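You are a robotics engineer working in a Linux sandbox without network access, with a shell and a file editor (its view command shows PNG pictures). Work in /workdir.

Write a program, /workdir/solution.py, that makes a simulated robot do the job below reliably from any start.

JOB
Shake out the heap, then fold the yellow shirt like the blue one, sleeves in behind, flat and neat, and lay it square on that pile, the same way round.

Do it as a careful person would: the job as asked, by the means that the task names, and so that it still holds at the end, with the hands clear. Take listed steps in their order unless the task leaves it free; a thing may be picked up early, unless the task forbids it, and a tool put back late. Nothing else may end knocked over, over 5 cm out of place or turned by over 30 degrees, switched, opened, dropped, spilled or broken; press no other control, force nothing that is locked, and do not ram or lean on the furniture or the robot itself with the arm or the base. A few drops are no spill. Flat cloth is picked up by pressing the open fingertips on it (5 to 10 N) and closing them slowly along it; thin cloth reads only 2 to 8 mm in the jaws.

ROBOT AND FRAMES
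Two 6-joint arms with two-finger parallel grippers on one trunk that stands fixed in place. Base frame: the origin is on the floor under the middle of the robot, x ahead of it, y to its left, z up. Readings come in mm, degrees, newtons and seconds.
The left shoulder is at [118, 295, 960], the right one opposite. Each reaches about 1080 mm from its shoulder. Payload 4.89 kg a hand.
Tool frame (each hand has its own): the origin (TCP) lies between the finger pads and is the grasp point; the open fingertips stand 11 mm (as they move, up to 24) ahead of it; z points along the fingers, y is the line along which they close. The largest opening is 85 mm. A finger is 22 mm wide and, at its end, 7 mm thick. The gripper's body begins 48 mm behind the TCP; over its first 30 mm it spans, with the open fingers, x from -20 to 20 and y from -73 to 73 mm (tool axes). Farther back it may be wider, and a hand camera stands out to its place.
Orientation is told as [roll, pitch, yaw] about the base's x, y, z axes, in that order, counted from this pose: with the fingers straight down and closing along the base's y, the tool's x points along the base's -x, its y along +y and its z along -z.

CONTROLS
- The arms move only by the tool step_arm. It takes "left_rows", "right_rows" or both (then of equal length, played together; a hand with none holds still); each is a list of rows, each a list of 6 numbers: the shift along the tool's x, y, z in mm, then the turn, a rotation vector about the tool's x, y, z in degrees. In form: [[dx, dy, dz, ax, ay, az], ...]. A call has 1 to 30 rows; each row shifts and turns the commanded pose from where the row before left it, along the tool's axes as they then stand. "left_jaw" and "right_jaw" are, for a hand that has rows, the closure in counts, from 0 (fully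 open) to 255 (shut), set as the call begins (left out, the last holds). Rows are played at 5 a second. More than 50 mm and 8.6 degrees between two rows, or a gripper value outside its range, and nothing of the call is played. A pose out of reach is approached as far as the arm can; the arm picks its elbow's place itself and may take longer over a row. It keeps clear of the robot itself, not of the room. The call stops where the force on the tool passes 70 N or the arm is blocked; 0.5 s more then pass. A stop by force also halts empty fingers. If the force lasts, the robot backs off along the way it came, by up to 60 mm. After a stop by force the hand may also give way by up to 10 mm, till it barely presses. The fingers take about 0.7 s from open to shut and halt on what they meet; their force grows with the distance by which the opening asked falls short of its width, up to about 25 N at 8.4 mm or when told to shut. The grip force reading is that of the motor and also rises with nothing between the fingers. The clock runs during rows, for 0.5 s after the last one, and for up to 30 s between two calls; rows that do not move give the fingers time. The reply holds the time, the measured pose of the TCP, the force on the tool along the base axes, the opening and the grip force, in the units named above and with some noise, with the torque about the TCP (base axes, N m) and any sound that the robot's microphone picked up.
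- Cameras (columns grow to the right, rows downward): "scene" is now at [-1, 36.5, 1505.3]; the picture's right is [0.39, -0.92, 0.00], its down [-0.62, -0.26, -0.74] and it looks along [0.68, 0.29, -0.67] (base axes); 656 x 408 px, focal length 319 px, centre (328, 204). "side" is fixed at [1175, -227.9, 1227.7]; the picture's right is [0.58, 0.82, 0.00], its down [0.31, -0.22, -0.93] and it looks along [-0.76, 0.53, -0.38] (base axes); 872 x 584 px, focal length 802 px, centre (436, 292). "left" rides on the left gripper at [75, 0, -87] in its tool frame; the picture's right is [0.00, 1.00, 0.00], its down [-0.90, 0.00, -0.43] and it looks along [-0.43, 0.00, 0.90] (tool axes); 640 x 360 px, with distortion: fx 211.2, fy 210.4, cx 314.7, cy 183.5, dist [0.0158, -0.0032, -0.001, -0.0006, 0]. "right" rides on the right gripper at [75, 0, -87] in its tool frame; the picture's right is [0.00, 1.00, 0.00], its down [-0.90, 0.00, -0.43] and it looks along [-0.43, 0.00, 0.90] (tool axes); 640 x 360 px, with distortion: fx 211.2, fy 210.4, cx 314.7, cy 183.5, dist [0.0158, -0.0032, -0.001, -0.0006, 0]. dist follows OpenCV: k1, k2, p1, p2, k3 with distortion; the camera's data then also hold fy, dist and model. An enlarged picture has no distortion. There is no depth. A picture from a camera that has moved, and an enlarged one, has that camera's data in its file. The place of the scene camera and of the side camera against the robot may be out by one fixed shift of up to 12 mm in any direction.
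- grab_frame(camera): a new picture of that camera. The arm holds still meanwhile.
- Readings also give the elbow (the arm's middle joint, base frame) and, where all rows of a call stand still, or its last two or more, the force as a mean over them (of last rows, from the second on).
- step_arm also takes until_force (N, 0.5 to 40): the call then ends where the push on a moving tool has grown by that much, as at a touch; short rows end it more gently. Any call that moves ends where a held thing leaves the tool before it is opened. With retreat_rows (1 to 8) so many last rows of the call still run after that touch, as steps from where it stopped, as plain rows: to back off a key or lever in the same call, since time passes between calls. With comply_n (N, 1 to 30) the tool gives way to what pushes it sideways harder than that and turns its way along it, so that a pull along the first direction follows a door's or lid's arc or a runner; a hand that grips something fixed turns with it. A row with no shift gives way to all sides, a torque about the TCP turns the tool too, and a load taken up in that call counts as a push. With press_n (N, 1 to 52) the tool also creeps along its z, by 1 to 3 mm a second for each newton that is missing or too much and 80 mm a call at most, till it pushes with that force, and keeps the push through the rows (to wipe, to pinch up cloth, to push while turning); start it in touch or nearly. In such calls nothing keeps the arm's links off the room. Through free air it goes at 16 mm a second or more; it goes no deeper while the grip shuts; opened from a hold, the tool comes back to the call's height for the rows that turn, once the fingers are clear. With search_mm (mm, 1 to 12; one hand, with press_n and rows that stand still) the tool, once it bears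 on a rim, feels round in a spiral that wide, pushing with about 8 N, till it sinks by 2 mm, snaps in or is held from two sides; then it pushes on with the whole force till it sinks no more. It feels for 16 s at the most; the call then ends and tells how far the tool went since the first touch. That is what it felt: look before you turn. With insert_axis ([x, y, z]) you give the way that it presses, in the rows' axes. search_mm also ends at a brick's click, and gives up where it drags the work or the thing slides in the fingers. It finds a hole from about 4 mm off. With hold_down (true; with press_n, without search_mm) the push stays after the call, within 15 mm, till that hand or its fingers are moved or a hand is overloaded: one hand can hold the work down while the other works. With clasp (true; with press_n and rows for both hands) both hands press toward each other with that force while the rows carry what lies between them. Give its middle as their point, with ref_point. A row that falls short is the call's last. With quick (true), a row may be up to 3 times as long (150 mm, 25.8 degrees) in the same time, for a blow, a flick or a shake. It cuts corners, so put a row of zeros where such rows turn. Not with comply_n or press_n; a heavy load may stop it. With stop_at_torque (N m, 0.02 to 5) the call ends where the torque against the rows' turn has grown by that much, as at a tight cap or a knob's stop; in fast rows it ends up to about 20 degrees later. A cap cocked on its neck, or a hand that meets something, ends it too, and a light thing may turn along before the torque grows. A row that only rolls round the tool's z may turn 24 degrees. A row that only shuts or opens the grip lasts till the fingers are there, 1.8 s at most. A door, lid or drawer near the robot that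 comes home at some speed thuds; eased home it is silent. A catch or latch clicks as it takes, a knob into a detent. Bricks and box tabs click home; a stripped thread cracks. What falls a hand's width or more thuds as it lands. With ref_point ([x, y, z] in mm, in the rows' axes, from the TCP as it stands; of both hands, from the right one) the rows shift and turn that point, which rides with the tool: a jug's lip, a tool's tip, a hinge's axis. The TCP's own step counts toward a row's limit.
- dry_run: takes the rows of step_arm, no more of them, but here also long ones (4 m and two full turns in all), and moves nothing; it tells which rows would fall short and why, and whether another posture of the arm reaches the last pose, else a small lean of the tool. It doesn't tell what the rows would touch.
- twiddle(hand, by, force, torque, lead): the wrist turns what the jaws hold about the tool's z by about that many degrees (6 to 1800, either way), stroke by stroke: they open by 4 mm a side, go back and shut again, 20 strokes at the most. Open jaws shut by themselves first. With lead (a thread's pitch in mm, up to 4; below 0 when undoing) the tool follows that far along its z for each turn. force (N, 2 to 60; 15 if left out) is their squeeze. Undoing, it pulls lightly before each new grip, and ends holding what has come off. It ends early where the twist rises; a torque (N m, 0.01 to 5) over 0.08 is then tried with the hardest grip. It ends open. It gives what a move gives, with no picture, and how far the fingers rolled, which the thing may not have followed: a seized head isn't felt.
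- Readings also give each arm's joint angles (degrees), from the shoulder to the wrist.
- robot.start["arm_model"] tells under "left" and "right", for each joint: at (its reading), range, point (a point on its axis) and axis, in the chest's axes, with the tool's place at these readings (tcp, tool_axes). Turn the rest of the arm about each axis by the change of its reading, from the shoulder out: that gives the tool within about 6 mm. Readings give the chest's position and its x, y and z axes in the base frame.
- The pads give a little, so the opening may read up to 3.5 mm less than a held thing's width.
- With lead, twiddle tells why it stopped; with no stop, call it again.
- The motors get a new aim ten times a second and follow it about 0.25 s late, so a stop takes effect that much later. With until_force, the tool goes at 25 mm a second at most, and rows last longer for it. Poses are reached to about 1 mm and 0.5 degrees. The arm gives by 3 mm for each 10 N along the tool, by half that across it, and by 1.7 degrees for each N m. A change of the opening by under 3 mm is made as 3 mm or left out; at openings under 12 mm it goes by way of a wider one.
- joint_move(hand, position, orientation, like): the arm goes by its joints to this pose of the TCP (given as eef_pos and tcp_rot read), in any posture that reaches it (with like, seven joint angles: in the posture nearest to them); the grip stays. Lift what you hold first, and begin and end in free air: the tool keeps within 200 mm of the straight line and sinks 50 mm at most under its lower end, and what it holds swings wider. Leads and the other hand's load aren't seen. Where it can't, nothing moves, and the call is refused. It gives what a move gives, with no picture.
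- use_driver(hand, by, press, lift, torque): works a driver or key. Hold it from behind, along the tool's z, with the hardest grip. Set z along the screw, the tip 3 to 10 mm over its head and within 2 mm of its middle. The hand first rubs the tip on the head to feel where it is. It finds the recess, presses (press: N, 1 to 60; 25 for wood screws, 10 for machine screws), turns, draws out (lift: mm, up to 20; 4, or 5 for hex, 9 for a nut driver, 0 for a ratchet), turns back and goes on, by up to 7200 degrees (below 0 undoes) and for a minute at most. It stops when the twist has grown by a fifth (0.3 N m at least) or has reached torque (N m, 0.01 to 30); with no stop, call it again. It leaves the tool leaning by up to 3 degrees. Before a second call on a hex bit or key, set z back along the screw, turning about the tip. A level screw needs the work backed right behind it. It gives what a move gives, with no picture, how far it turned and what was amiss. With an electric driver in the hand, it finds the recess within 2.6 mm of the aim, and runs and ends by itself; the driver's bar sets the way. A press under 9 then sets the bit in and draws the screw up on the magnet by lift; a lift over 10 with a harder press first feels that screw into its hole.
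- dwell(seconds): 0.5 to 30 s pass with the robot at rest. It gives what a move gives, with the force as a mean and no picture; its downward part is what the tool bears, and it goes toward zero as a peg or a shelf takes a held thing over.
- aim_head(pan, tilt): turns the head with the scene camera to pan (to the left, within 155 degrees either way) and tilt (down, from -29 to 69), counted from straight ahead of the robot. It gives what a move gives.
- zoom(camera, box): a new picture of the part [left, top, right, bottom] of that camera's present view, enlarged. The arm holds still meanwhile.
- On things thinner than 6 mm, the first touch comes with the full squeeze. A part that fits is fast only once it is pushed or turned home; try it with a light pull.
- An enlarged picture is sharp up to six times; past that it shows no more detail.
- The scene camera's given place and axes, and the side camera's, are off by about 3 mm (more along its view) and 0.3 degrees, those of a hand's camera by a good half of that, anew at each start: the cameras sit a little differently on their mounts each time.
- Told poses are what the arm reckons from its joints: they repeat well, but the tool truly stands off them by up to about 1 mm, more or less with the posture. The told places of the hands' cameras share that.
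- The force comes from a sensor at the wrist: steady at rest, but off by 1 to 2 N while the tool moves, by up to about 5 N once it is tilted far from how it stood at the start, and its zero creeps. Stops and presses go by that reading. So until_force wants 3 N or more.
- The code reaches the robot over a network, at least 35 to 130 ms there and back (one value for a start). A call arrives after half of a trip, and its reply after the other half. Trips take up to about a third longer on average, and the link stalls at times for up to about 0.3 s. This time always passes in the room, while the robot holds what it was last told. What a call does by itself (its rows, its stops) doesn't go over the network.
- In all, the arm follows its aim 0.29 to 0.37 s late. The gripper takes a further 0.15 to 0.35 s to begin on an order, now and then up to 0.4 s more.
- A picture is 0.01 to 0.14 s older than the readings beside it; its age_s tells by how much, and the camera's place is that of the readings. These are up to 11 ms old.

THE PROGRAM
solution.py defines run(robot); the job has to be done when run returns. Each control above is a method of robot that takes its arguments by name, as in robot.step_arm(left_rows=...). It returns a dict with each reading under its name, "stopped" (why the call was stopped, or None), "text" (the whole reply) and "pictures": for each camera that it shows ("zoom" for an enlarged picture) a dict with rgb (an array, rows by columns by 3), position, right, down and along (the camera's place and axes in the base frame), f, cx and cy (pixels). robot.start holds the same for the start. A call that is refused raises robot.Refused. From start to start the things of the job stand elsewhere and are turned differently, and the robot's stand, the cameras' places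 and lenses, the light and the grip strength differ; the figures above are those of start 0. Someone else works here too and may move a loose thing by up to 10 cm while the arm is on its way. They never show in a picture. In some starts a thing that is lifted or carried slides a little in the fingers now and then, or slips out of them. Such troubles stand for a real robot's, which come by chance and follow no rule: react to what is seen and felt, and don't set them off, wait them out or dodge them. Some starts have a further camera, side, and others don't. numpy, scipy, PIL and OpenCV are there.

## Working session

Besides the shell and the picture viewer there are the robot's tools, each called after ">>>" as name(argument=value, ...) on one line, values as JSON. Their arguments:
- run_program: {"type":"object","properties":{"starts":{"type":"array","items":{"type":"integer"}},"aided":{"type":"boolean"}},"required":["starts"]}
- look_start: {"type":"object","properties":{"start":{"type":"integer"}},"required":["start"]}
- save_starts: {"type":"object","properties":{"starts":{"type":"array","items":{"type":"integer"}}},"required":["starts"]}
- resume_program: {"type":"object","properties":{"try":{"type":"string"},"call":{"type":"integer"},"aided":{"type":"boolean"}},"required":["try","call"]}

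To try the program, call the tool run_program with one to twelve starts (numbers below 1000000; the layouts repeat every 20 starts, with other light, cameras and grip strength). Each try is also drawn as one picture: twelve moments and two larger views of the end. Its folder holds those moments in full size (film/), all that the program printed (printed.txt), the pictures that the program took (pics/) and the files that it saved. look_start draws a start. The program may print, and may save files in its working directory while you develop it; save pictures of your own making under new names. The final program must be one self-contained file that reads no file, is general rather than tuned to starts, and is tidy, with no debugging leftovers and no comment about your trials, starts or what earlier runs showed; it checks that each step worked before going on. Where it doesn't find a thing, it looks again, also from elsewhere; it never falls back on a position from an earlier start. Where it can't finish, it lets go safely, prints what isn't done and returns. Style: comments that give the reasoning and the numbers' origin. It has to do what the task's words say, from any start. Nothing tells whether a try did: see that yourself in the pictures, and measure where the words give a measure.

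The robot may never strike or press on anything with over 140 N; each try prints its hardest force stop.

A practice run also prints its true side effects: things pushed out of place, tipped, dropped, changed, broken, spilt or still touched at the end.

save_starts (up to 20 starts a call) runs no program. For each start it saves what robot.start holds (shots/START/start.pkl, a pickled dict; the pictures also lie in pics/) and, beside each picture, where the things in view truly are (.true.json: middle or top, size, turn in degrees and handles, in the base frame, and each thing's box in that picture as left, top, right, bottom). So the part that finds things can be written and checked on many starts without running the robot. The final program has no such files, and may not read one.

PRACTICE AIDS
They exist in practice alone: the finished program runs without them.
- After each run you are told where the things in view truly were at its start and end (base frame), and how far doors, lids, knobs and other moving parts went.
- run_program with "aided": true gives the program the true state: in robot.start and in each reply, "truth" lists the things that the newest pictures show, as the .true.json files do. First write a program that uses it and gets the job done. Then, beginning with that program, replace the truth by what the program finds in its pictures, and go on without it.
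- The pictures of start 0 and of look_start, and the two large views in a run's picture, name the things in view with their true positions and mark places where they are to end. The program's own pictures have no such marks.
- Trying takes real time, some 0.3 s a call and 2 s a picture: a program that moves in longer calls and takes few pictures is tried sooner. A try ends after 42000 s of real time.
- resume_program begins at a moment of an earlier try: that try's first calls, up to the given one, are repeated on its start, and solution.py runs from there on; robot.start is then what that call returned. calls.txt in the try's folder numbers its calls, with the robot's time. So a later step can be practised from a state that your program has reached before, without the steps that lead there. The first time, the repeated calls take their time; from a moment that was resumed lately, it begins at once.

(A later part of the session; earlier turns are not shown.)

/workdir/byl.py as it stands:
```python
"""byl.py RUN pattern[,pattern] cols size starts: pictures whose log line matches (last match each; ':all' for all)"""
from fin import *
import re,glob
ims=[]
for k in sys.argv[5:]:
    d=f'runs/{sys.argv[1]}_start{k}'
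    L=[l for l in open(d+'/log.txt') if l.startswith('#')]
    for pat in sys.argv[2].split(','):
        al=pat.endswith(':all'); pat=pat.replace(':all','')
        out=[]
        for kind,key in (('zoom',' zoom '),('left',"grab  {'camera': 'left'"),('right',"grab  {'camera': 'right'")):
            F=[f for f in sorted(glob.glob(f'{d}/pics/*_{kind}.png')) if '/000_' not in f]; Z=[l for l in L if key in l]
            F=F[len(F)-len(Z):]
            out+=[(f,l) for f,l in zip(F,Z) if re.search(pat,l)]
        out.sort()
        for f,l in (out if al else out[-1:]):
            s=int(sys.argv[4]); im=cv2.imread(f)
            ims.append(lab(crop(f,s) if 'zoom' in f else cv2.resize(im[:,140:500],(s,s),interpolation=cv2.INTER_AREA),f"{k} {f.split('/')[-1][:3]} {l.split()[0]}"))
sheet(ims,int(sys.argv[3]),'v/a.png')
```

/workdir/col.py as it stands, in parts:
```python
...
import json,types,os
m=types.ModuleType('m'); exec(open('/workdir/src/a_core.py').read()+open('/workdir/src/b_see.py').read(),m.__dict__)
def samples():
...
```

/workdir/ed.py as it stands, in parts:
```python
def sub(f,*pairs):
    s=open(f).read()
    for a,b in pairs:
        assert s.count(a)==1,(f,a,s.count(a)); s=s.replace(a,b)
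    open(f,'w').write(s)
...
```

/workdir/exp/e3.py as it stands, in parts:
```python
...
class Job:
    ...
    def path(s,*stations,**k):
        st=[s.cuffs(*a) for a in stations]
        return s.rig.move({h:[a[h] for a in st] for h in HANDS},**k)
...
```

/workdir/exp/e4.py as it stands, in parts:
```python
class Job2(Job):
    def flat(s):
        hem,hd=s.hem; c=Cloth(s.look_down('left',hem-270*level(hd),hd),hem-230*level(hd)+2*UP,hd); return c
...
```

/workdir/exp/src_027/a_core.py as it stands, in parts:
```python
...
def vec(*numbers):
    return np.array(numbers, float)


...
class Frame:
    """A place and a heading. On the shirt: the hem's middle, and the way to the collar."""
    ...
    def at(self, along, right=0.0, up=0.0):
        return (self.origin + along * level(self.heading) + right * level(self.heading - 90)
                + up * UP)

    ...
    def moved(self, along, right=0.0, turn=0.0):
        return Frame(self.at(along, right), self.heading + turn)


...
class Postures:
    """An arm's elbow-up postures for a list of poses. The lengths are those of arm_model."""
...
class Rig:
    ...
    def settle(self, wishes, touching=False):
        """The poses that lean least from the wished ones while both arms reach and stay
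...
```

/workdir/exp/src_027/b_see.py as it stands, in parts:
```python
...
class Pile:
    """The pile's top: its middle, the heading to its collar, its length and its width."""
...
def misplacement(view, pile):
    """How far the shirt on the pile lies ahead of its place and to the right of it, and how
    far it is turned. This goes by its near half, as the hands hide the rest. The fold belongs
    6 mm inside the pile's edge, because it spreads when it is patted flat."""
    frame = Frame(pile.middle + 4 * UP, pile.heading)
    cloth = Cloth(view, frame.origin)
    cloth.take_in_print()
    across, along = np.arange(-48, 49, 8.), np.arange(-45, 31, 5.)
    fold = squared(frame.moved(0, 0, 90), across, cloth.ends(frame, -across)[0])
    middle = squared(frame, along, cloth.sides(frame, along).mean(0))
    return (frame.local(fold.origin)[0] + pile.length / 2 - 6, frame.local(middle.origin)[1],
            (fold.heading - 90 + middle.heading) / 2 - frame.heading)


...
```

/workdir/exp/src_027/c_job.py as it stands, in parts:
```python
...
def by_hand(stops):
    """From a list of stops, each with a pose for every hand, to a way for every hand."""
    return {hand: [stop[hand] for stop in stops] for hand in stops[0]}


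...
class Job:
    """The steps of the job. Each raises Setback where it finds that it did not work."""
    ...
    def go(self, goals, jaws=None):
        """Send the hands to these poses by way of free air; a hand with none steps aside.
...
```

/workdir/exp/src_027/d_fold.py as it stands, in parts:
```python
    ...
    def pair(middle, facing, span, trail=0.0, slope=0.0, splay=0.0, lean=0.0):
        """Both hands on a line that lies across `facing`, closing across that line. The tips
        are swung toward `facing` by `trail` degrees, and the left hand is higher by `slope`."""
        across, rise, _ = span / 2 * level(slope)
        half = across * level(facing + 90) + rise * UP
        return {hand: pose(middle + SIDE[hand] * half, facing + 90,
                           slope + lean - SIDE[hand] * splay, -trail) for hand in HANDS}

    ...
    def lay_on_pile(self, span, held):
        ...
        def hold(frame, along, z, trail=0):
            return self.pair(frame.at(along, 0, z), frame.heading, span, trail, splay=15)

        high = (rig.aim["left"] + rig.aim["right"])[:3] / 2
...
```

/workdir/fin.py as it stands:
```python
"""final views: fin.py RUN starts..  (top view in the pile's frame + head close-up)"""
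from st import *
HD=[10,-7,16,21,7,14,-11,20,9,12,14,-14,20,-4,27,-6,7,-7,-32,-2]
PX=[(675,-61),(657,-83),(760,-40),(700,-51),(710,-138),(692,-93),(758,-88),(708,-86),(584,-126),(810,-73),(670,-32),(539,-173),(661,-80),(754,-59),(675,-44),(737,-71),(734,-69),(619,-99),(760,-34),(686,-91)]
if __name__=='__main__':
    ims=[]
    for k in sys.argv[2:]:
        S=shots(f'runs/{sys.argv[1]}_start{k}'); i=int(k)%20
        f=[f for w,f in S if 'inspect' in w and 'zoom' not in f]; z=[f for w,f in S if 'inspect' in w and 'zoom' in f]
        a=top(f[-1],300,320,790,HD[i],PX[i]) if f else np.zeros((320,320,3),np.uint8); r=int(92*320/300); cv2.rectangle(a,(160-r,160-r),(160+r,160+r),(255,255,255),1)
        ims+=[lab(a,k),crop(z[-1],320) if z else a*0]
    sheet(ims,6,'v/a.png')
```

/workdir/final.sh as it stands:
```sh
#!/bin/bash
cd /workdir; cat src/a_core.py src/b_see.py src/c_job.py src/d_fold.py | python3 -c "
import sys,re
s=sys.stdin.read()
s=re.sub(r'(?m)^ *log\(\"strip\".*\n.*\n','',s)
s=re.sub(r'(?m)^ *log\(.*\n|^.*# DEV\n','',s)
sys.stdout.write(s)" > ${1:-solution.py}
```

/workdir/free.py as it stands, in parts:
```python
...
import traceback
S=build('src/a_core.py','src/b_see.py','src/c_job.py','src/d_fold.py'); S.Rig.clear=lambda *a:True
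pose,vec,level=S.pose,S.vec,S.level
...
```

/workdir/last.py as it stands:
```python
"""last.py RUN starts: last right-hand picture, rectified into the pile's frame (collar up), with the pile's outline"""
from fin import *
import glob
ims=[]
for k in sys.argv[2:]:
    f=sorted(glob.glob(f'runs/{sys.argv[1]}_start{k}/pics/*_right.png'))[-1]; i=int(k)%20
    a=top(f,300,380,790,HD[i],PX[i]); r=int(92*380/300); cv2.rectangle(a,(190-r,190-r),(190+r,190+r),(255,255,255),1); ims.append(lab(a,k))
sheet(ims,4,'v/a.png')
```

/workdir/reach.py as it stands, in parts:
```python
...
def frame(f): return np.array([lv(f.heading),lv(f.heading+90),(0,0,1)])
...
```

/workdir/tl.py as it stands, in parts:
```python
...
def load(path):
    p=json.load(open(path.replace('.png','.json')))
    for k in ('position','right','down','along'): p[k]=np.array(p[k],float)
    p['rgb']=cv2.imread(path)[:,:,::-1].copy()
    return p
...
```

```bash
cd /workdir; export OMP_NUM_THREADS=1; ./final.sh; R=$(ls runs | tail -1 | cut -c1-3); grep -vE "zoom" runs/${R}_start2009/log.txt | cut -c1-320 | head -16; python3 byl.py $R "pic zoom:all,look_down grab" 4 380 2009
```

```text
VAR {}
#1  grab  {'camera': 'scene'} t=None real=2 
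aim {'left': [836.0, 12.0, 802.8, 99.0, -32.9, 29.9], 'right': [860.8, -140.1, 802.0, 99.0, 32.8, 15.1]} 154.14 [848.4, -64.0, 781.0] 9.24
#2  step 4 {} t=238.7 real=32 | l [841, 20, 826] [16, 15, 104] F[-0.9, -1.2, 0.4] w7.6 | r [860, -146, 827] [0, -15, 99] F[0.8, 1.2, -0.3] w7.2 
#4 grip step 2 {'left_jaw': 147, 'right_jaw': 147} t=240.4 real=58 | l [841, 20, 826] [16, 15, 104] F[-0.3, -0.4, -0.3] w36.4 | r [862, -146, 826] [0, -15, 99] F[0.9, 0.5, 0.1] w36.4 
#6  step 5 {} t=242.2 real=79 | l [912, 34, 882] [0, 21, 99] F[0.1, -0.5, 0.2] w36.4 | r [932, -135, 884] [-16, -15, 103] F[0.9, -0.5, -0.6] w36.4 
#8 look_down>go step 7 {'quick': True, 'right_jaw': 0} t=245.2 real=83 | l [538, 720, 1101] [0, 0, 0] F[-0.2, -0.4, -0.1] w36.4 | r [801, -77, 1051] [0, -5, 20] F[0.6, 0.4, -0.6] w85.0 
#9 look_down grab  {'camera': 'right'} t=None real=84 
final [[-89.4, 90.3], [-99.8, 86.0]] [[-92.3, 97.6], [-101.9, 90.0]] 181.0 178.0 0 956 [-37.26, -6.05]
None
```

View /workdir/v/a.png

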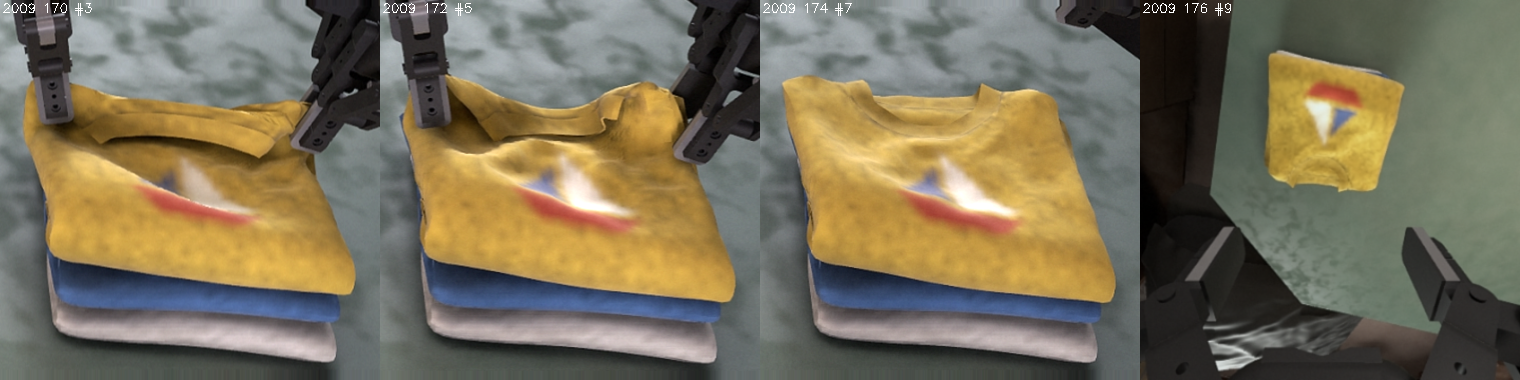

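```bash
cd /workdir; export OMP_NUM_THREADS=1; python3 - <<'E'
from ed import *
sub('src/b_see.py',
('''    6 mm inside the pile's edge, because it spreads when it is patted flat."""''','''    11 mm inside the pile's edge, because its round spreads when it is patted flat."""'''),
('''pile.length / 2 - 6, frame''','''pile.length / 2 - 11, frame'''))
sub('src/d_fold.py',
('''            return self.pair(frame.at(along, 0, z), frame.heading, span, trail, splay=15)
''','''            """Far out, a hand trails less. To lean outward instead would stretch the collar,
            which buckles when it is let go."""
            choices = by_hand([self.pair(frame.at(along, 0, z), frame.heading, span, less, splay=15)
                               for less in range(trail, 31, 5)])
            return {hand: poses[np.argmax(Postures(hand, np.array(poses)).easy)]
                    for hand, poses in choices.items()}
'''))
E
cat > /tmp/k.py <<'E'
import sys; sys.path.insert(0,'/workdir')
from col import *
import pickle; exec(open('src/c_job.py').read()+open('src/d_fold.py').read(),m.__dict__)
class R: start=pickle.load(open('shots/0/start.pkl','rb'))
m.log=lambda*a:None
for i in range(20):
    job=m.Job(R); rig=job.rig; rig.table,rig.edge=730.,470.; rig.pile=m.Pile(m.vec(*PX[i],781),HD[i],181,178)
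    end=m.Frame(rig.pile.middle,HD[i]).moved(48); out=[]
    for al,z,tr in ((-87,97,-15),(-18,48,-30),(0,22,-30),(72,20,0),(78,80,0)):
        ch=m.by_hand([job.pair(end.at(al,0,z),end.heading,150,t,splay=15) for t in range(tr,31,5)])
        w={h:p[np.argmax(m.Postures(h,np.array(p)).easy)] for h,p in ch.items()}
        s,c=rig.settle(w)
        out.append(' '.join(f"{h[0]}({s[h][4]:4.0f},{s[h][5]:4.0f})" for h in s) if s else 'none')
    print(f"{i:2d}",' | '.join(out))
E
python3 /tmp/k.py; grep -nE "pluck|lay_by_cuffs|let_down|Setback" runs/027_start2001/log.txt | cut -c1-260 | head -40; python3 byl.py 027 "pluck grab:all" 6 250 2001 2002
```

```text
 0 l( -15,  15) r(  15,  15) | l( -15,  30) r(  15,  30) | l( -15,  30) r(  15,  30) | l( -15,   0) r(  15,   0) | l( -15,   0) r(  15,   0)
 1 l( -15,  15) r(  15,  15) | l( -15,  30) r(  15,  30) | l( -15,  30) r(  15,  30) | l( -15,   0) r(  15,   0) | l( -15,   0) r(  15,   0)
 2 l( -15,  15) r(  15,  15) | l( -15,  30) r(  15,  15) | l( -15,  30) r(  15,  15) | l( -15,   0) r(  15,   0) | l( -15,   0) r(  15,  -5)
 3 l( -15,  15) r(  15,  15) | l( -15,  30) r(  15,  25) | l( -15,  30) r(  15,  20) | l( -15,   0) r(  15,   0) | l( -15,   0) r(  15,   0)
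 4 l( -15,  15) r(  15,  15) | l( -15,  30) r(  15,  30) | l( -15,  25) r(  15,  30) | l( -15,   0) r(  15,   0) | l( -15,   0) r(  15,   0)
 5 l( -15,  15) r(  15,  15) | l( -15,  30) r(  15,  30) | l( -15,  30) r(  15,  30) | l( -15,   0) r(  15,   0) | l( -15,   0) r(  15,   0)
 6 l( -15,  15) r(  15,  15) | l( -15,  10) r(  15,  30) | l( -15,   5) r(  15,  30) | l( -15, -10) r(  15,   0) | l( -15, -10) r(  15,   0)
 7 l( -15,  15) r(  15,  15) | l( -15,  30) r(  15,  25) | l( -15,  30) r(  15,  25) | l( -15,   0) r(  15,   0) | l( -15,   0) r(  15,   0)
 8 l( -15,  15) r(  15,  15) | l( -15,  30) r(  15,  30) | l( -15,  30) r(  15,  30) | l( -15,   0) r(  15,   0) | l( -15,   0) r(  15,   0)
 9 l( -15,  15) r(  15,  15) | l( -15,  15) r(  15,  10) | l( -15,  15) r(  15,   5) | l( -15,   0) r(  15, -10) | l( -15,  -5) r(  15, -10)
10 l( -15,  15) r(  15,  15) | l( -15,  30) r(  15,  30) | l( -15,  30) r(  15,  30) | l( -15,   0) r(  15,   0) | l( -15,   0) r(  15,   0)
11 l( -15,  15) r(  15,  15) | l( -15,  30) r(  15,  30) | l( -15,  30) r(  15,  30) | l( -15,   0) r(  15,   0) | l( -15,   0) r(  15,   0)
12 l( -15,  15) r(  15,  15) | l( -15,  30) r(  15,  30) | l( -15,  30) r(  15,  30) | l( -15,   0) r(  15,   0) | l( -15,   0) r(  15,   0)
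13 l( -15,  15) r(  15,  15) | l( -15,  15) r(  15,  30) | l( -15,  15) r(  15,  30) | l( -15,   0) r(  15,   0) | l( -15,  -5) r(  15,   0)
14 l( -15,  15) r(  15,  15) | l( -15,  30) r(  15,  25) | l( -15,  30) r(  15,  25) | l( -15,   0) r(  15,   0) | l( -15,   0) r(  15,   0)
15 l( -15,  15) r(  15,  15) | l( -15,  20) r(  15,  30) | l( -15,  15) r(  15,  30) | l( -15,   0) r(  15,   0) | l( -15,  -5) r(  15,   0)
16 l( -15,  15) r(  15,  15) | l( -15,  30) r(  15,  30) | l( -15,  25) r(  15,  25) | l( -15,   0) r(  15,   0) | l( -15,   0) r(  15,   0)
17 l( -15,  15) r(  15,  15) | l( -15,  30) r(  15,  30) | l( -15,  30) r(  15,  30) | l( -15,   0) r(  15,   0) | l( -15,   0) r(  15,   0)
18 l( -15,  15) r(  15,  15) | l( -15,   0) r(  15,  30) | l( -15,   0) r(  15,  30) | l( -15, -15) r(  15,   0) | l( -15, -20) r(  15,   0)
19 l( -15,  15) r(  15,  15) | l( -15,  30) r(  15,  30) | l( -15,  25) r(  15,  30) | l( -15,   0) r(  15,   0) | l( -15,   0) r(  15,   0)
54:#50 attempt>lay_by_cuffs>carry step 15 {'quick': True} t=90.6 real=1335 | l [900, 586, 836] [0, 0, -35] F[-1.0, -0.7, -0.1] w2.4 | r [895, 65, 833] [0, -18, 50] F[-1.0, -0.6, 0.6] w32.8 
55:#51 attempt>lay_by_cuffs>flick_off>grip step 3 {'left_jaw': 0, 'right_jaw': 0} t=93.0 real=1379 | l [900, 586, 835] [0, 0, -35] F[-1.0, -0.9, 0.1] w85.2 | r [895, 65, 833] [0, -18, 50] F[-0.9, -0.3, 0.8] w85.2 
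56:#52 attempt>lay_by_cuffs>flick_off step 5 {'quick': True} t=95.0 real=1415 | l [901, 586, 946] [0, 0, -35] F[-0.5, -0.4, 0.5] w85.2 | r [895, 65, 942] [0, -18, 50] F[-0.3, -0.4, 0.1] w85.2 
57:#53 attempt>lay_by_cuffs>pluck grab  {'camera': 'left'} t=None real=1416 
58:#54 attempt>lay_by_cuffs>pluck grab  {'camera': 'right'} t=None real=1419 
59:#55 attempt>lay_by_cuffs>pluck step 16 {'quick': True} t=99.1 real=1475 | l [556, 137, 1150] [0, -72, -22] F[-2.2, -0.9, 1.5] w85.2 | r [728, 106, 1339] [0, -50, 40] F[-1.3, -1.1, 0.7] w85.2 
60:#56 attempt>lay_by_cuffs>pluck step 5 {} t=101.0 real=1500 | l [701, 79, 1190] [0, -72, -22] F[-2.3, -2.3, 1.6] w85.2 
61:#57 attempt>lay_by_cuffs>pluck>grip step 6 {'left_jaw': 255} t=104.3 real=1550 | l [702, 79, 1189] [0, -72, -22] F[-1.8, -2.0, 2.1] w4.4 
62:#58 attempt>lay_by_cuffs>pluck step 30 {'until_force': 30} t=114.1 real=1675 | r [702, 85, 1562] [1, -81, 39] F[-2.0, -0.8, 0.4] w85.2 
63:#59 attempt>lay_by_cuffs>pluck step 4 {'until_force': 30} t=116.0 real=1696 | r [700, 80, 1590] [-1, -85, 42] F[-1.7, -0.3, 0.8] w85.2 
69:    self.lay_by_cuffs(span)
71:  File "solution.py", line 1078, in lay_by_cuffs
72:    raise Setback("a cuff caught in the gripper")
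73:<run_path>.Setback: a cuff caught in the gripper
75:#60 put_down>let_down>grip step 3 {'right_jaw': 0} t=117.3 real=1710 | r [700, 80, 1589] [-2, -85, 42] F[-1.4, -0.1, 0.5] w85.2 
76:#61 put_down>let_down step 3 {} t=118.7 real=1727 | l [701, 79, 1204] [0, -72, -22] F[-1.8, -2.3, 0.9] w4.4 | r [654, -18, 1625] [-2, -85, 42] F[-1.8, -0.2, 1.0] w85.2 
77:#62 put_down>let_down>go step 5 {'quick': True} t=120.6 real=1757 | l [660, 302, 1231] [0, -30, -11] F[-0.4, -1.6, -0.4] w4.4 | r [493, -232, 1103] [0, 0, 30] F[0.4, -0.7, 0.6] w85.2 
78:#63 put_down>let_down step 7 {'quick': True} t=122.7 real=1799 | l [670, 299, 823] [0, 0, -11] F[-0.6, -0.8, 0.2] w4.4 
79:#64 put_down>let_down>flick_off>grip step 3 {'left_jaw': 0} t=124.8 real=1842 | l [670, 300, 823] [0, 0, -11] F[-0.1, -0.8, 0.3] w84.8 
80:#65 put_down>let_down>flick_off step 5 {'quick': True} t=126.6 real=1876 | l [670, 299, 933] [0, 0, -11] F[-0.5, -0.4, -0.4] w84.8 
81:#66 put_down>let_down>go step 4 {'quick': True, 'left_jaw': 0, 'right_jaw': 0} t=129.0 real=1883 | l [492, 719, 1105] [0, 0, 0] F[0.4, -1.2, 0.0] w84.8 | r [490, -231, 1104] [0, 0, 30] F[0.0, -0.2, 0.3] w85.2 
82:#67 put_down>pluck grab  {'camera': 'left'} t=None real=1884 
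83:#68 put_down>pluck grab  {'camera': 'right'} t=None real=1885 
110:#93 attempt>lay_by_cuffs>carry step 15 {'quick': True} t=169.5 real=2703 | l [901, 584, 834] [0, 0, -35] F[-0.4, -1.5, 0.0] w2.4 | r [898, 64, 834] [0, -18, 50] F[-0.7, -0.6, 1.1] w2.4 
111:#94 attempt>lay_by_cuffs>flick_off>grip step 3 {'left_jaw': 0, 'right_jaw': 0} t=172.7 real=2752 | l [901, 584, 834] [0, 0, -35] F[-0.7, -1.5, -0.1] w84.8 | r [897, 64, 833] [0, -18, 50] F[-0.9, -1.2, 0.7] w85.2 
112:#95 attempt>lay_by_cuffs>flick_off step 5 {'quick': True} t=174.8 real=2783 | l [901, 584, 944] [0, 0, -35] F[-0.9, -1.3, -0.4] w84.8 | r [897, 64, 943] [0, -18, 50] F[-0.3, -1.3, 0.6] w85.2 
113:#96 attempt>lay_by_cuffs>pluck grab  {'camera': 'left'} t=None real=2785 
114:#97 attempt>lay_by_cuffs>pluck grab  {'camera': 'right'} t=None real=2787 
```

View /workdir/v/a.png

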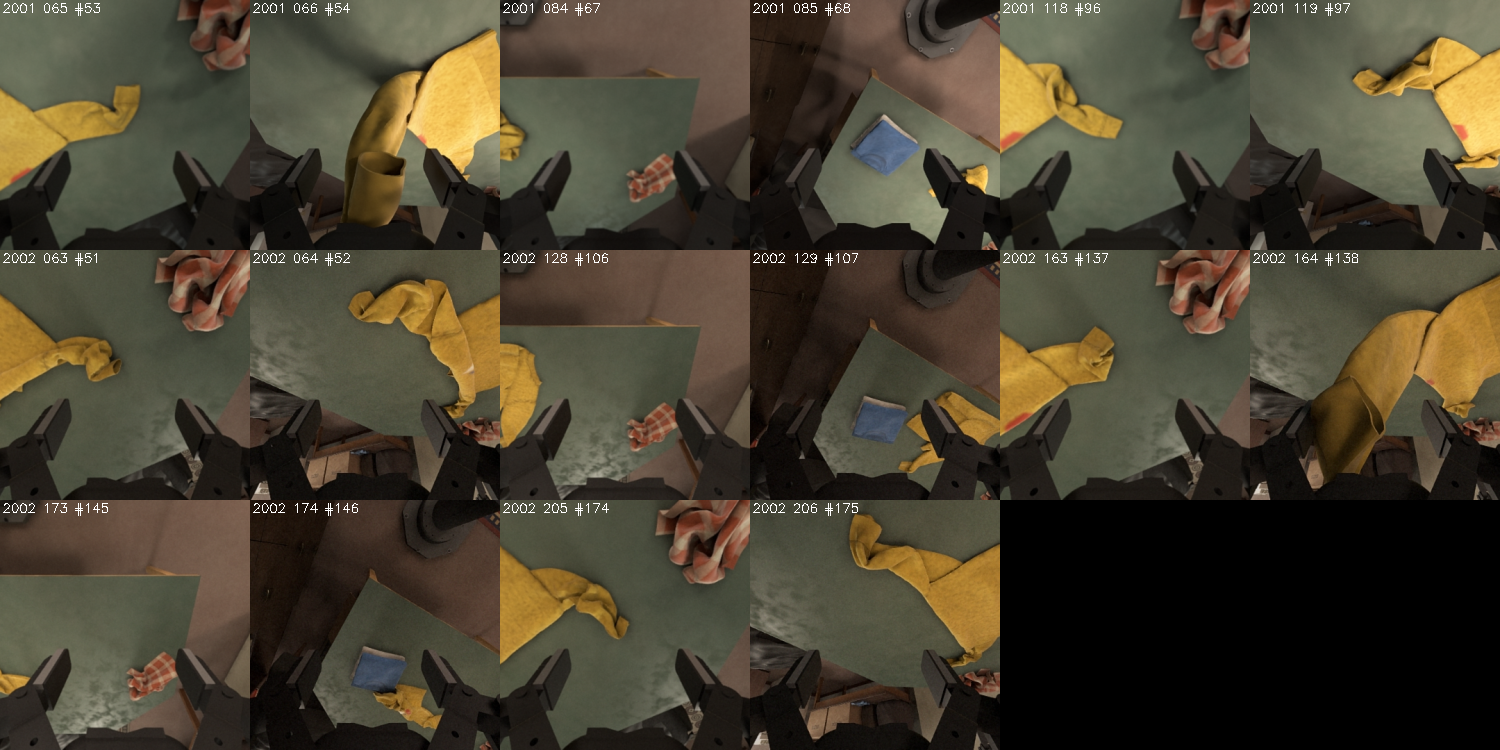

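```bash
cd /workdir; export OMP_NUM_THREADS=1; for s in 2001 2002 2005 2006 2009 2011 2012 2013 2014 2016 2017 2019; do awk -v s=$s '/fold_first_side>pinch step.*press_n/{n=split($0,a," w"); x=""; for(i=2;i<=n;i++){split(a[i],b," "); x=x" "b[1]}; p=p" |"x} /^pull/{q=$2" "$3} /^second/{print s, p, " pull",q, "  corner",$(NF-2),"sleeve",$(NF-1),"bow",$NF; p=""}' runs/027_start$s/log.txt; done; python3 byl.py 027 "find_fold_line>look_at>look_down grab:all,fold_first_side zoom:all,fold_second_side>look_at>look_down grab:all" 6 250 2002 2014 2016 2012
```

```text
2001  | 4.4 3.6  pull 28 2.0   corner 41.49 sleeve 275.49 bow 4.0
2002  | 3.6 1.9 | 6.0  pull 20 3.1   corner 22.4 sleeve 262.4 bow 28.0
2002  | 4.3 4.1  pull 20 1.4   corner 40.4 sleeve 282.4 bow 8.0
2005  | 4.8 3.5  pull 20 2.0   corner 40.19 sleeve 283.46 bow 4.39
2006  | 3.7 3.3  pull 20 2.05   corner 35.22 sleeve 278.29 bow 5.43
2009  | 3.2 2.5 | 3.6  pull 12 1.55   corner 26.18 sleeve 274.18 bow 2.0
2011  | 3.2 3.8  pull 20 1.7   corner 52.46 sleeve 274.46 bow 8.0
2011  | 3.2 3.8  pull 12 1.65   corner 28.55 sleeve 264.55 bow 0.0
2012  | 4.0 3.6  pull 20 1.4   corner 37.6 sleeve 281.6 bow 18.0
2013  | 4.0 3.1  pull 20 2.45   corner 39.34 sleeve 283.4 bow 12.44
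2014  | 2.9 3.2 | 4.3  pull 20 1.6   corner 5.1 sleeve 263.1 bow 28.0
2014  | 2.9 3.2 | 4.9  pull 20 3.15   corner 33.1 sleeve 269.1 bow 2.0
2016  | 4.0 3.2  pull 20 1.6   corner 16.0 sleeve 273.06 bow 21.72
2017  | 3.7 3.9  pull 12 1.65   corner 48.33 sleeve 282.33 bow 0.0
2019  | 4.1 4.1  pull 12 1.95   corner 34.81 sleeve 277.41 bow 2.04
```

View /workdir/v/a.png

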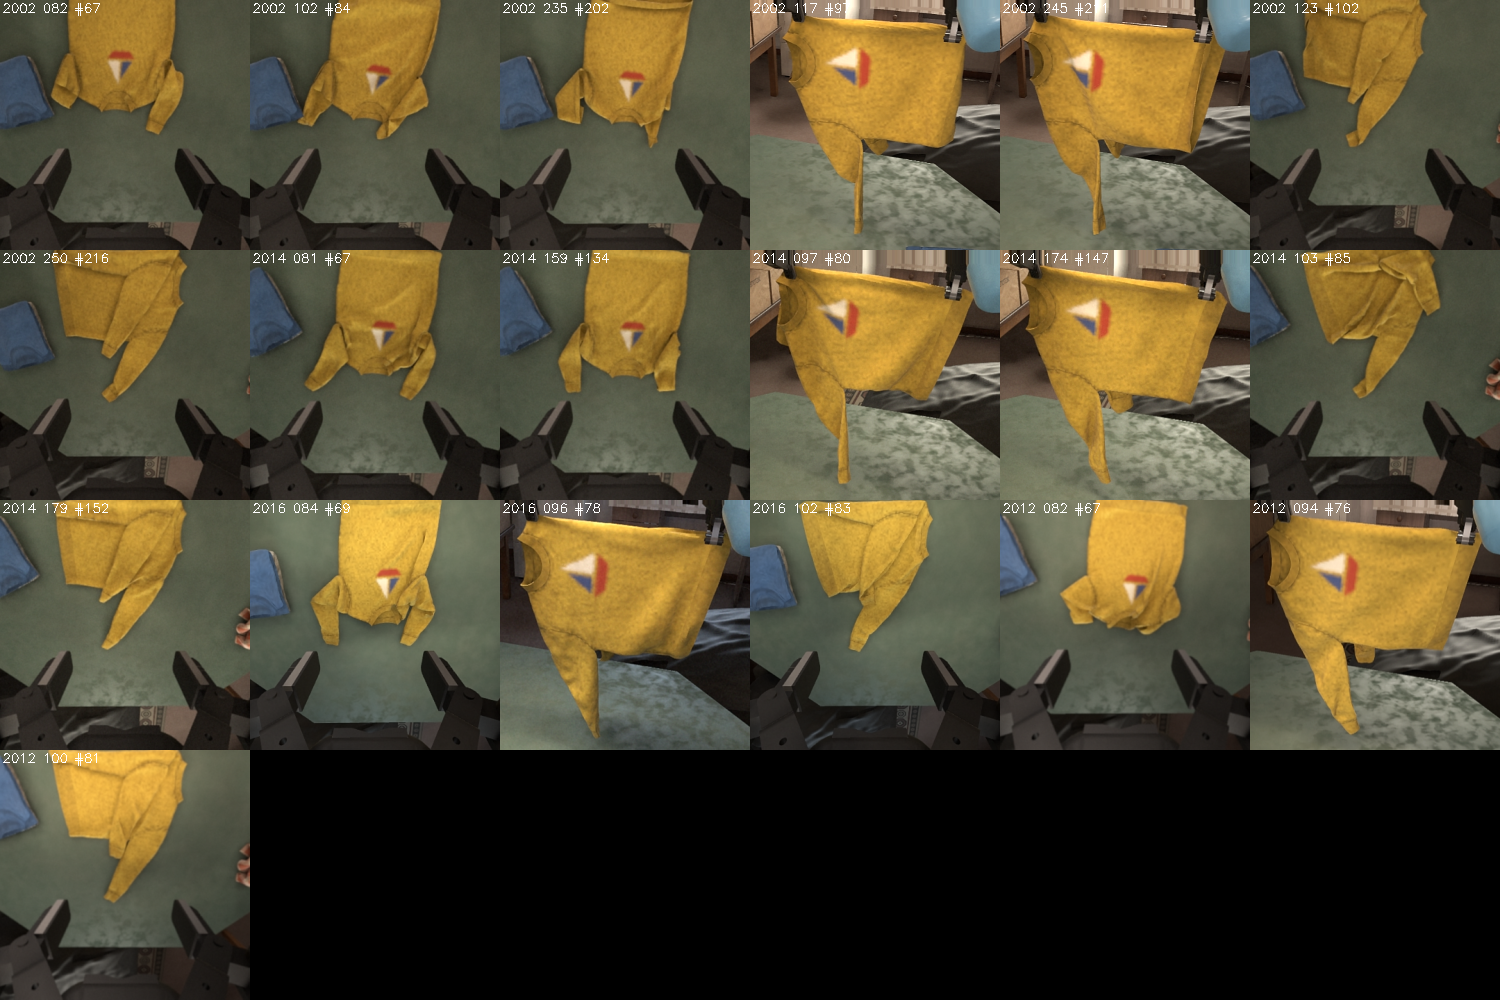

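```bash
cd /workdir; export OMP_NUM_THREADS=1; python3 - <<'E'
from ed import *
sub('src/d_fold.py',
('''            choices = by_hand([self.pair(frame.at(along, 0, z), frame.heading, span, less, splay=15)
                               for less in range(trail, 31, 5)])
''','''            choices = by_hand([self.pair(frame.at(along, 0, z), frame.heading, span, less, 0, 15)
                               for less in range(trail, 31, 5)])
'''))
E
./mk.sh 30000 src/a_core.py src/b_see.py src/c_job.py src/d_fold.py; for s in 1 2; do python3 reach.py seed=$s | grep -v " ok " | tail -5; done; ./final.sh; awk 'length>100{print FILENAME": "FNR}' solution.py; python3 -m pyflakes solution.py 2>&1 | head; python3 - <<'E'
import ast,re
s=open('solution.py').read(); t=ast.parse(s)
for n in ast.walk(t):
    if isinstance(n,(ast.FunctionDef,ast.ClassDef)) and len(re.findall(r'\b'+n.name+r'\b',s))<2: print('unused',n.name)
    if isinstance(n,ast.FunctionDef):
        st={x.id for x in ast.walk(n) if isinstance(x,ast.Name) and isinstance(x.ctx,ast.Store)}|{a.arg for a in n.args.args}
        ld={x.id for x in ast.walk(n) if isinstance(x,ast.Name) and isinstance(x.ctx,ast.Load)}
        if st-ld-{'_','self','cls'}: print(n.name,st-ld)
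print('log' ,re.findall(r'(?<![\w.])log\(',s), 'DEV' in s, len(s.splitlines()))
E
rm -rf exp/src_030; cp -r src exp/src_030
```

```text
python3.13: No module named pyflakes
log [] False 1661
```

>>> run_program(starts=[3000,3003,3004,3007,3008,3009,3010,3011,3015,3018,3029,3006])

```text
start 3000: the program ran to its end; ended at 484 s after 278 calls; force stops 0; side effects: none; picture: runs/030_start3000/film.png
truly, at the start (base frame, mm): yellow shirt middle [749.0, 329.0, 753.0], its own corners (two of the hem, then the upper outer ends) [[662.0, 290.0, 732.0], [659.0, 359.0, 733.0], [748.0, 403.0, 743.0], [812.0, 296.0, 735.0]], the middle of its top edge [771.0, 384.0, 732.0], 20% lying open; folded blue shirt middle [675.0, -61.0, 768.0], turned -80.0 degrees; folded white shirt middle [668.0, -57.0, 743.0], turned -82.0 degrees
truly, at the end (base frame, mm): yellow shirt middle [648.0, -60.0, 795.0], its own corners (two of the hem, then the upper outer ends) [[634.0, -10.0, 791.0], [616.0, -9.0, 794.0], [702.0, -87.0, 794.0], [703.0, -22.0, 788.0]], the middle of its top edge [735.0, -38.0, 789.0], 23% lying open; folded blue shirt middle [676.0, -61.0, 768.0], turned -80.0 degrees; china cabinet right door middle [401.0, -608.0, 1127.0], turned to 0.0 degrees (shut 0.0, open 100.0); folded white shirt middle [668.0, -57.0, 743.0], turned -82.0 degrees
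truly, parts that move: china cabinet right door turns from 0 (shut) to 100 (open) degrees: 0 at the start, 0 to 0 on the way, 0 at the end
Setback: the shirt is creased.
The yellow shirt lies folded on the pile.

start 3003: the program ran to its end; ended at 226 s after 137 calls; force stops 0; side effects: none; picture: runs/030_start3003/film.png
truly, at the start (base frame, mm): yellow shirt middle [756.0, 348.0, 754.0], its own corners (two of the hem, then the upper outer ends) [[769.0, 444.0, 735.0], [844.0, 262.0, 733.0], [781.0, 305.0, 738.0], [701.0, 342.0, 733.0]], the middle of its top edge [822.0, 372.0, 731.0], 20% lying open; folded blue shirt middle [700.0, -50.0, 768.0], turned -69.0 degrees; folded white shirt middle [694.0, -46.0, 743.0], turned -72.0 degrees
truly, at the end (base frame, mm): yellow shirt middle [680.0, -49.0, 794.0], its own corners (two of the hem, then the upper outer ends) [[645.0, 15.0, 794.0], [615.0, -5.0, 793.0], [759.0, -50.0, 786.0], [740.0, -1.0, 786.0]], the middle of its top edge [784.0, -12.0, 781.0], 24% lying open; china cabinet right door middle [401.0, -608.0, 1127.0], turned to 0.0 degrees (shut 0.0, open 100.0); folded blue shirt middle [700.0, -50.0, 768.0], turned -69.0 degrees; folded white shirt middle [694.0, -46.0, 743.0], turned -72.0 degrees
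truly, parts that move: china cabinet right door turns from 0 (shut) to 100 (open) degrees: 0 at the start, 0 to 0 on the way, 0 at the end
The yellow shirt lies folded on the pile.

start 3004: the program ran to its end; ended at 243 s after 136 calls; force stops 0; side effects: none; picture: runs/030_start3004/film.png
truly, at the start (base frame, mm): yellow shirt middle [756.0, 298.0, 754.0], its own corners (two of the hem, then the upper outer ends) [[769.0, 394.0, 735.0], [844.0, 212.0, 733.0], [781.0, 255.0, 738.0], [701.0, 292.0, 733.0]], the middle of its top edge [822.0, 322.0, 731.0], 20% lying open; folded blue shirt middle [710.0, -138.0, 768.0], turned -83.0 degrees; folded white shirt middle [703.0, -138.0, 743.0], turned -86.0 degrees
truly, at the end (base frame, mm): yellow shirt middle [685.0, -124.0, 794.0], its own corners (two of the hem, then the upper outer ends) [[643.0, -65.0, 799.0], [651.0, -70.0, 792.0], [760.0, -150.0, 786.0], [759.0, -82.0, 792.0]], the middle of its top edge [799.0, -116.0, 782.0], 24% lying open; folded blue shirt middle [710.0, -138.0, 768.0], turned -83.0 degrees; folded white shirt middle [703.0, -138.0, 743.0], turned -86.0 degrees
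truly, parts that move: china cabinet right door turns from 0 (shut) to 100 (open) degrees: 0 at the start, 0 to 0 on the way, 0 at the end
The yellow shirt lies folded on the pile.

start 3007: the program ran to its end; ended at 331 s after 200 calls; force stops 0; side effects: none; picture: runs/030_start3007/film.png
truly, at the start (base frame, mm): yellow shirt middle [756.0, 297.0, 754.0], its own corners (two of the hem, then the upper outer ends) [[769.0, 394.0, 735.0], [844.0, 212.0, 733.0], [781.0, 255.0, 738.0], [701.0, 292.0, 733.0]], the middle of its top edge [822.0, 321.0, 731.0], 20% lying open; folded blue shirt middle [708.0, -86.0, 768.0], turned -70.0 degrees; folded white shirt middle [702.0, -81.0, 743.0], turned -73.0 degrees
truly, at the end (base frame, mm): yellow shirt middle [682.0, -82.0, 794.0], its own corners (two of the hem, then the upper outer ends) [[630.0, -35.0, 797.0], [643.0, -82.0, 796.0], [756.0, -87.0, 786.0], [744.0, -27.0, 786.0]], the middle of its top edge [790.0, -51.0, 783.0], 23% lying open; folded blue shirt middle [705.0, -87.0, 768.0], turned -69.0 degrees; folded white shirt middle [702.0, -81.0, 743.0], turned -73.0 degrees
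truly, parts that move: china cabinet right door turns from 0 (shut) to 100 (open) degrees: 0 at the start, 0 to 0 on the way, 0 at the end
Setback: the hem did not come to lie straight.
Setback: the shirt lies out of reach.
The yellow shirt lies folded on the pile.

start 3008: the program ran to its end; ended at 288 s after 159 calls; force stops 0; side effects: none; picture: runs/030_start3008/film.png
truly, at the start (base frame, mm): yellow shirt middle [644.0, 292.0, 754.0], its own corners (two of the hem, then the upper outer ends) [[631.0, 196.0, 735.0], [556.0, 378.0, 733.0], [620.0, 335.0, 738.0], [699.0, 298.0, 733.0]], the middle of its top edge [578.0, 268.0, 731.0], 20% lying open; folded blue shirt middle [584.0, -126.0, 768.0], turned -81.0 degrees; folded white shirt middle [577.0, -123.0, 743.0], turned -83.0 degrees
truly, at the end (base frame, mm): yellow shirt middle [563.0, -117.0, 794.0], its own corners (two of the hem, then the upper outer ends) [[517.0, -50.0, 791.0], [536.0, -78.0, 790.0], [635.0, -130.0, 787.0], [634.0, -81.0, 788.0]], the middle of its top edge [670.0, -92.0, 782.0], 23% lying open; folded blue shirt middle [584.0, -126.0, 768.0], turned -81.0 degrees; folded white shirt middle [577.0, -123.0, 743.0], turned -83.0 degrees
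The yellow shirt lies folded on the pile.

start 3009: the program ran to its end; ended at 252 s after 150 calls; force stops 0; side effects: none; picture: runs/030_start3009/film.png
truly, at the start (base frame, mm): yellow shirt middle [751.0, 361.0, 753.0], its own corners (two of the hem, then the upper outer ends) [[838.0, 400.0, 732.0], [841.0, 331.0, 733.0], [752.0, 287.0, 743.0], [688.0, 394.0, 735.0]], the middle of its top edge [729.0, 306.0, 732.0], 20% lying open; folded blue shirt middle [813.0, -74.0, 768.0], turned -77.0 degrees; folded white shirt middle [806.0, -68.0, 743.0], turned -80.0 degrees
truly, at the end (base frame, mm): yellow shirt middle [784.0, -68.0, 795.0], its own corners (two of the hem, then the upper outer ends) [[761.0, -37.0, 793.0], [732.0, -5.0, 809.0], [856.0, -69.0, 790.0], [833.0, -25.0, 797.0]], the middle of its top edge [896.0, -48.0, 783.0], 23% lying open; china cabinet right door middle [401.0, -608.0, 1127.0], turned to 0.0 degrees (shut 0.0, open 100.0)
truly, parts that move: china cabinet right door turns from 0 (shut) to 100 (open) degrees: 0 at the start, 0 to 0 on the way, 0 at the end
The yellow shirt lies folded on the pile.

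start 3010: the program ran to its end; ended at 242 s after 139 calls; force stops 0; side effects: none; picture: runs/030_start3010/film.png
truly, at the start (base frame, mm): yellow shirt middle [706.0, 347.0, 754.0], its own corners (two of the hem, then the upper outer ends) [[719.0, 444.0, 735.0], [794.0, 262.0, 733.0], [731.0, 305.0, 738.0], [651.0, 342.0, 733.0]], the middle of its top edge [772.0, 371.0, 731.0], 20% lying open; folded blue shirt middle [670.0, -32.0, 768.0], turned -76.0 degrees; folded white shirt middle [664.0, -25.0, 743.0], turned -78.0 degrees
truly, at the end (base frame, mm): yellow shirt middle [648.0, -28.0, 795.0], its own corners (two of the hem, then the upper outer ends) [[600.0, 38.0, 792.0], [594.0, 26.0, 789.0], [724.0, -36.0, 786.0], [715.0, -5.0, 786.0]], the middle of its top edge [755.0, -7.0, 787.0], 22% lying open; china cabinet right door middle [351.0, -608.0, 1127.0], turned to 0.0 degrees (shut 0.0, open 100.0); folded blue shirt middle [670.0, -32.0, 768.0], turned -76.0 degrees; folded white shirt middle [664.0, -25.0, 743.0], turned -78.0 degrees
truly, parts that move: china cabinet right door turns from 0 (shut) to 100 (open) degrees: 0 at the start, 0 to 0 on the way, 0 at the end
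The yellow shirt lies folded on the pile.

start 3011: the program ran to its end; ended at 474 s after 277 calls; force stops 0; side effects: none; picture: runs/030_start3011/film.png
truly, at the start (base frame, mm): yellow shirt middle [814.0, -187.0, 754.0], its own corners (two of the hem, then the upper outer ends) [[716.0, -180.0, 735.0], [894.0, -94.0, 733.0], [855.0, -160.0, 739.0], [822.0, -241.0, 733.0]], the middle of its top edge [786.0, -123.0, 731.0], 20% lying open; china cabinet left door middle [675.0, -708.0, 1127.0], turned to 0.0 degrees (shut 0.0, open 100.0); folded blue shirt middle [539.0, -173.0, 768.0], turned -104.0 degrees; coffee cup middle [546.0, -783.0, 825.0], turned -177.0 degrees; folded white shirt middle [531.0, -177.0, 743.0], turned -107.0 degrees; coffee cup middle [681.0, -783.0, 825.0], turned -177.0 degrees; china cabinet right door middle [251.0, -708.0, 1127.0], turned to 0.0 degrees (shut 0.0, open 100.0); coffee cup middle [812.0, -783.0, 825.0], turned -177.0 degrees
truly, at the end (base frame, mm): yellow shirt middle [515.0, -152.0, 794.0], its own corners (two of the hem, then the upper outer ends) [[496.0, -70.0, 796.0], [512.0, -79.0, 790.0], [574.0, -204.0, 786.0], [595.0, -149.0, 786.0]], the middle of its top edge [618.0, -189.0, 785.0], 23% lying open; folded blue shirt middle [539.0, -173.0, 768.0], turned -104.0 degrees; folded white shirt middle [531.0, -177.0, 743.0], turned -107.0 degrees
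truly, parts that move: china cabinet left door turns from 0 (shut) to 100 (open) degrees: 0 at the start, 0 to 0 on the way, 0 at the end; china cabinet right door turns from 0 (shut) to 100 (open) degrees: 0 at the start, 0 to 0 on the way, 0 at the end
Setback: the shirt does not match the pile's edges.
The yellow shirt lies folded on the pile.

start 3015: the program ran to its end; ended at 246 s after 137 calls; force stops 0; side effects: none; picture: runs/030_start3015/film.png
truly, at the start (base frame, mm): yellow shirt middle [701.0, 361.0, 753.0], its own corners (two of the hem, then the upper outer ends) [[788.0, 400.0, 732.0], [791.0, 331.0, 733.0], [702.0, 287.0, 743.0], [638.0, 394.0, 735.0]], the middle of its top edge [679.0, 306.0, 732.0], 20% lying open; folded blue shirt middle [737.0, -71.0, 768.0], turned -96.0 degrees; folded white shirt middle [732.0, -75.0, 743.0], turned -99.0 degrees
truly, at the end (base frame, mm): yellow shirt middle [726.0, -66.0, 794.0], its own corners (two of the hem, then the upper outer ends) [[692.0, -6.0, 793.0], [695.0, -10.0, 798.0], [802.0, -95.0, 787.0], [812.0, -52.0, 788.0]], the middle of its top edge [840.0, -73.0, 772.0], 24% lying open; china cabinet right door middle [351.0, -608.0, 1127.0], turned to 0.0 degrees (shut 0.0, open 100.0); folded blue shirt middle [737.0, -71.0, 768.0], turned -96.0 degrees
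truly, parts that move: china cabinet right door turns from 0 (shut) to 100 (open) degrees: 0 at the start, 0 to 0 on the way, 0 at the end
The yellow shirt lies folded on the pile.

start 3018: the program ran to its end; ended at 247 s after 136 calls; force stops 0; side effects: none; picture: runs/030_start3018/film.png
truly, at the start (base frame, mm): yellow shirt middle [706.0, 347.0, 754.0], its own corners (two of the hem, then the upper outer ends) [[719.0, 444.0, 735.0], [794.0, 262.0, 733.0], [731.0, 305.0, 738.0], [651.0, 342.0, 733.0]], the middle of its top edge [772.0, 371.0, 731.0], 20% lying open; folded blue shirt middle [760.0, -34.0, 768.0], turned -122.0 degrees; folded white shirt middle [751.0, -37.0, 743.0], turned -125.0 degrees
truly, at the end (base frame, mm): yellow shirt middle [738.0, -21.0, 794.0], its own corners (two of the hem, then the upper outer ends) [[746.0, 51.0, 798.0], [757.0, 42.0, 790.0], [776.0, -79.0, 786.0], [813.0, -31.0, 788.0]], the middle of its top edge [819.0, -83.0, 788.0], 24% lying open; china cabinet right door middle [351.0, -608.0, 1127.0], turned to 0.0 degrees (shut 0.0, open 100.0)
truly, parts that move: china cabinet right door turns from 0 (shut) to 100 (open) degrees: 0 at the start, 0 to 0 on the way, 0 at the end
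The yellow shirt lies folded on the pile.

start 3029: the program ran to its end; ended at 250 s after 138 calls; force stops 0; side effects: none; picture: runs/030_start3029/film.png
truly, at the start (base frame, mm): yellow shirt middle [751.0, 361.0, 753.0], its own corners (two of the hem, then the upper outer ends) [[838.0, 400.0, 732.0], [841.0, 331.0, 733.0], [752.0, 287.0, 743.0], [688.0, 394.0, 735.0]], the middle of its top edge [729.0, 306.0, 732.0], 20% lying open; folded blue shirt middle [813.0, -74.0, 768.0], turned -77.0 degrees; folded white shirt middle [806.0, -68.0, 743.0], turned -80.0 degrees
truly, at the end (base frame, mm): yellow shirt middle [790.0, -69.0, 794.0], its own corners (two of the hem, then the upper outer ends) [[744.0, -17.0, 795.0], [733.0, -14.0, 792.0], [866.0, -82.0, 786.0], [853.0, -21.0, 787.0]], the middle of its top edge [899.0, -46.0, 784.0], 23% lying open; china cabinet right door middle [401.0, -608.0, 1127.0], turned to 0.0 degrees (shut 0.0, open 100.0)
truly, parts that move: china cabinet right door turns from 0 (shut) to 100 (open) degrees: 0 at the start, 0 to 0 on the way, 0 at the end
The yellow shirt lies folded on the pile.

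start 3006: the program ran to its end; ended at 227 s after 133 calls; force stops 0; side effects: none; picture: runs/030_start3006/film.png
truly, at the start (base frame, mm): yellow shirt middle [706.0, 347.0, 754.0], its own corners (two of the hem, then the upper outer ends) [[719.0, 444.0, 735.0], [794.0, 262.0, 733.0], [731.0, 305.0, 738.0], [651.0, 342.0, 733.0]], the middle of its top edge [772.0, 371.0, 731.0], 20% lying open; folded blue shirt middle [758.0, -88.0, 768.0], turned -101.0 degrees; folded white shirt middle [752.0, -91.0, 743.0], turned -104.0 degrees
truly, at the end (base frame, mm): yellow shirt middle [740.0, -74.0, 794.0], its own corners (two of the hem, then the upper outer ends) [[719.0, -5.0, 795.0], [710.0, -6.0, 793.0], [804.0, -111.0, 786.0], [816.0, -63.0, 786.0]], the middle of its top edge [844.0, -93.0, 785.0], 23% lying open; china cabinet right door middle [351.0, -608.0, 1127.0], turned to 0.0 degrees (shut 0.0, open 100.0)
truly, parts that move: china cabinet right door turns from 0 (shut) to 100 (open) degrees: 0 at the start, 0 to 0 on the way, 0 at the end
The yellow shirt lies folded on the pile.
```

```bash
cd /workdir; export OMP_NUM_THREADS=1; S="3000 3003 3004 3007 3008 3009 3010 3011 3015 3018 3029 3006"; python3 meas.py 030 $S; python3 last.py 030 $S
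```

```text
3000    -93     86    -96     92    -95     96   -104     96      2      7      4     -1     92      5     90      0   1240
3003    -91     90    -94     92    -95     98    -96    100     -4      3     -6     -5     95     -5    102      0     36
3004    -94     91   -105     89    -97     99   -106     90     -3      3     -1     -0     95      0     96      0     40
3007    -94     89    -98     88    -95     95   -102     89     -1      5     -0     -2     92      4     91      0     84
3008    -92     89    -97     90    -92     99   -103     92     -0      6     -1     -6     97    -11    107      0     44
3009    -92     85    -95     88    -94     97    -97     96      3      2      6     11     80      0     87      0     16
3010    -91     90    -86     87    -93     95    -88     90     -2     -1     -3     -4     89     -2     89      0    288
3011    -95     81    -97     91    -96     88    -99     93      0      3     -3      0     91      2     93      0    100
3015    -83     96    -87     88    -86    108    -94     92      3      6      2     -4     90    -17    106      0     20
3018    -92     84    -87     98    -94     88    -89     99     -0      2      1      1     89     14     79      0    248
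3029    -90     88    -98     90    -91     96   -102     97     -1      5     -3      2     90     -5    104      0     64
3006    -89     83    -97     86    -90     92   -101     88     -1      5      1     -4     93     -1     94      0     20
       near    far   left  right   amin   amax   rmin   rmax   rotN   rotL   rotR  print   pr-R collar   co-R crease    crC
mean  -91.4   87.4  -94.7   90.0  -93.0   95.9  -98.3   93.4   -0.2    3.8   -0.3   -0.9   91.0   -1.3   94.8    0.0  183.3
sd      3.2    4.0    5.3    2.8    2.9    5.2    5.6    3.8    2.0    2.1    3.2    4.3    4.2    7.5    8.2    0.0  329.9
```

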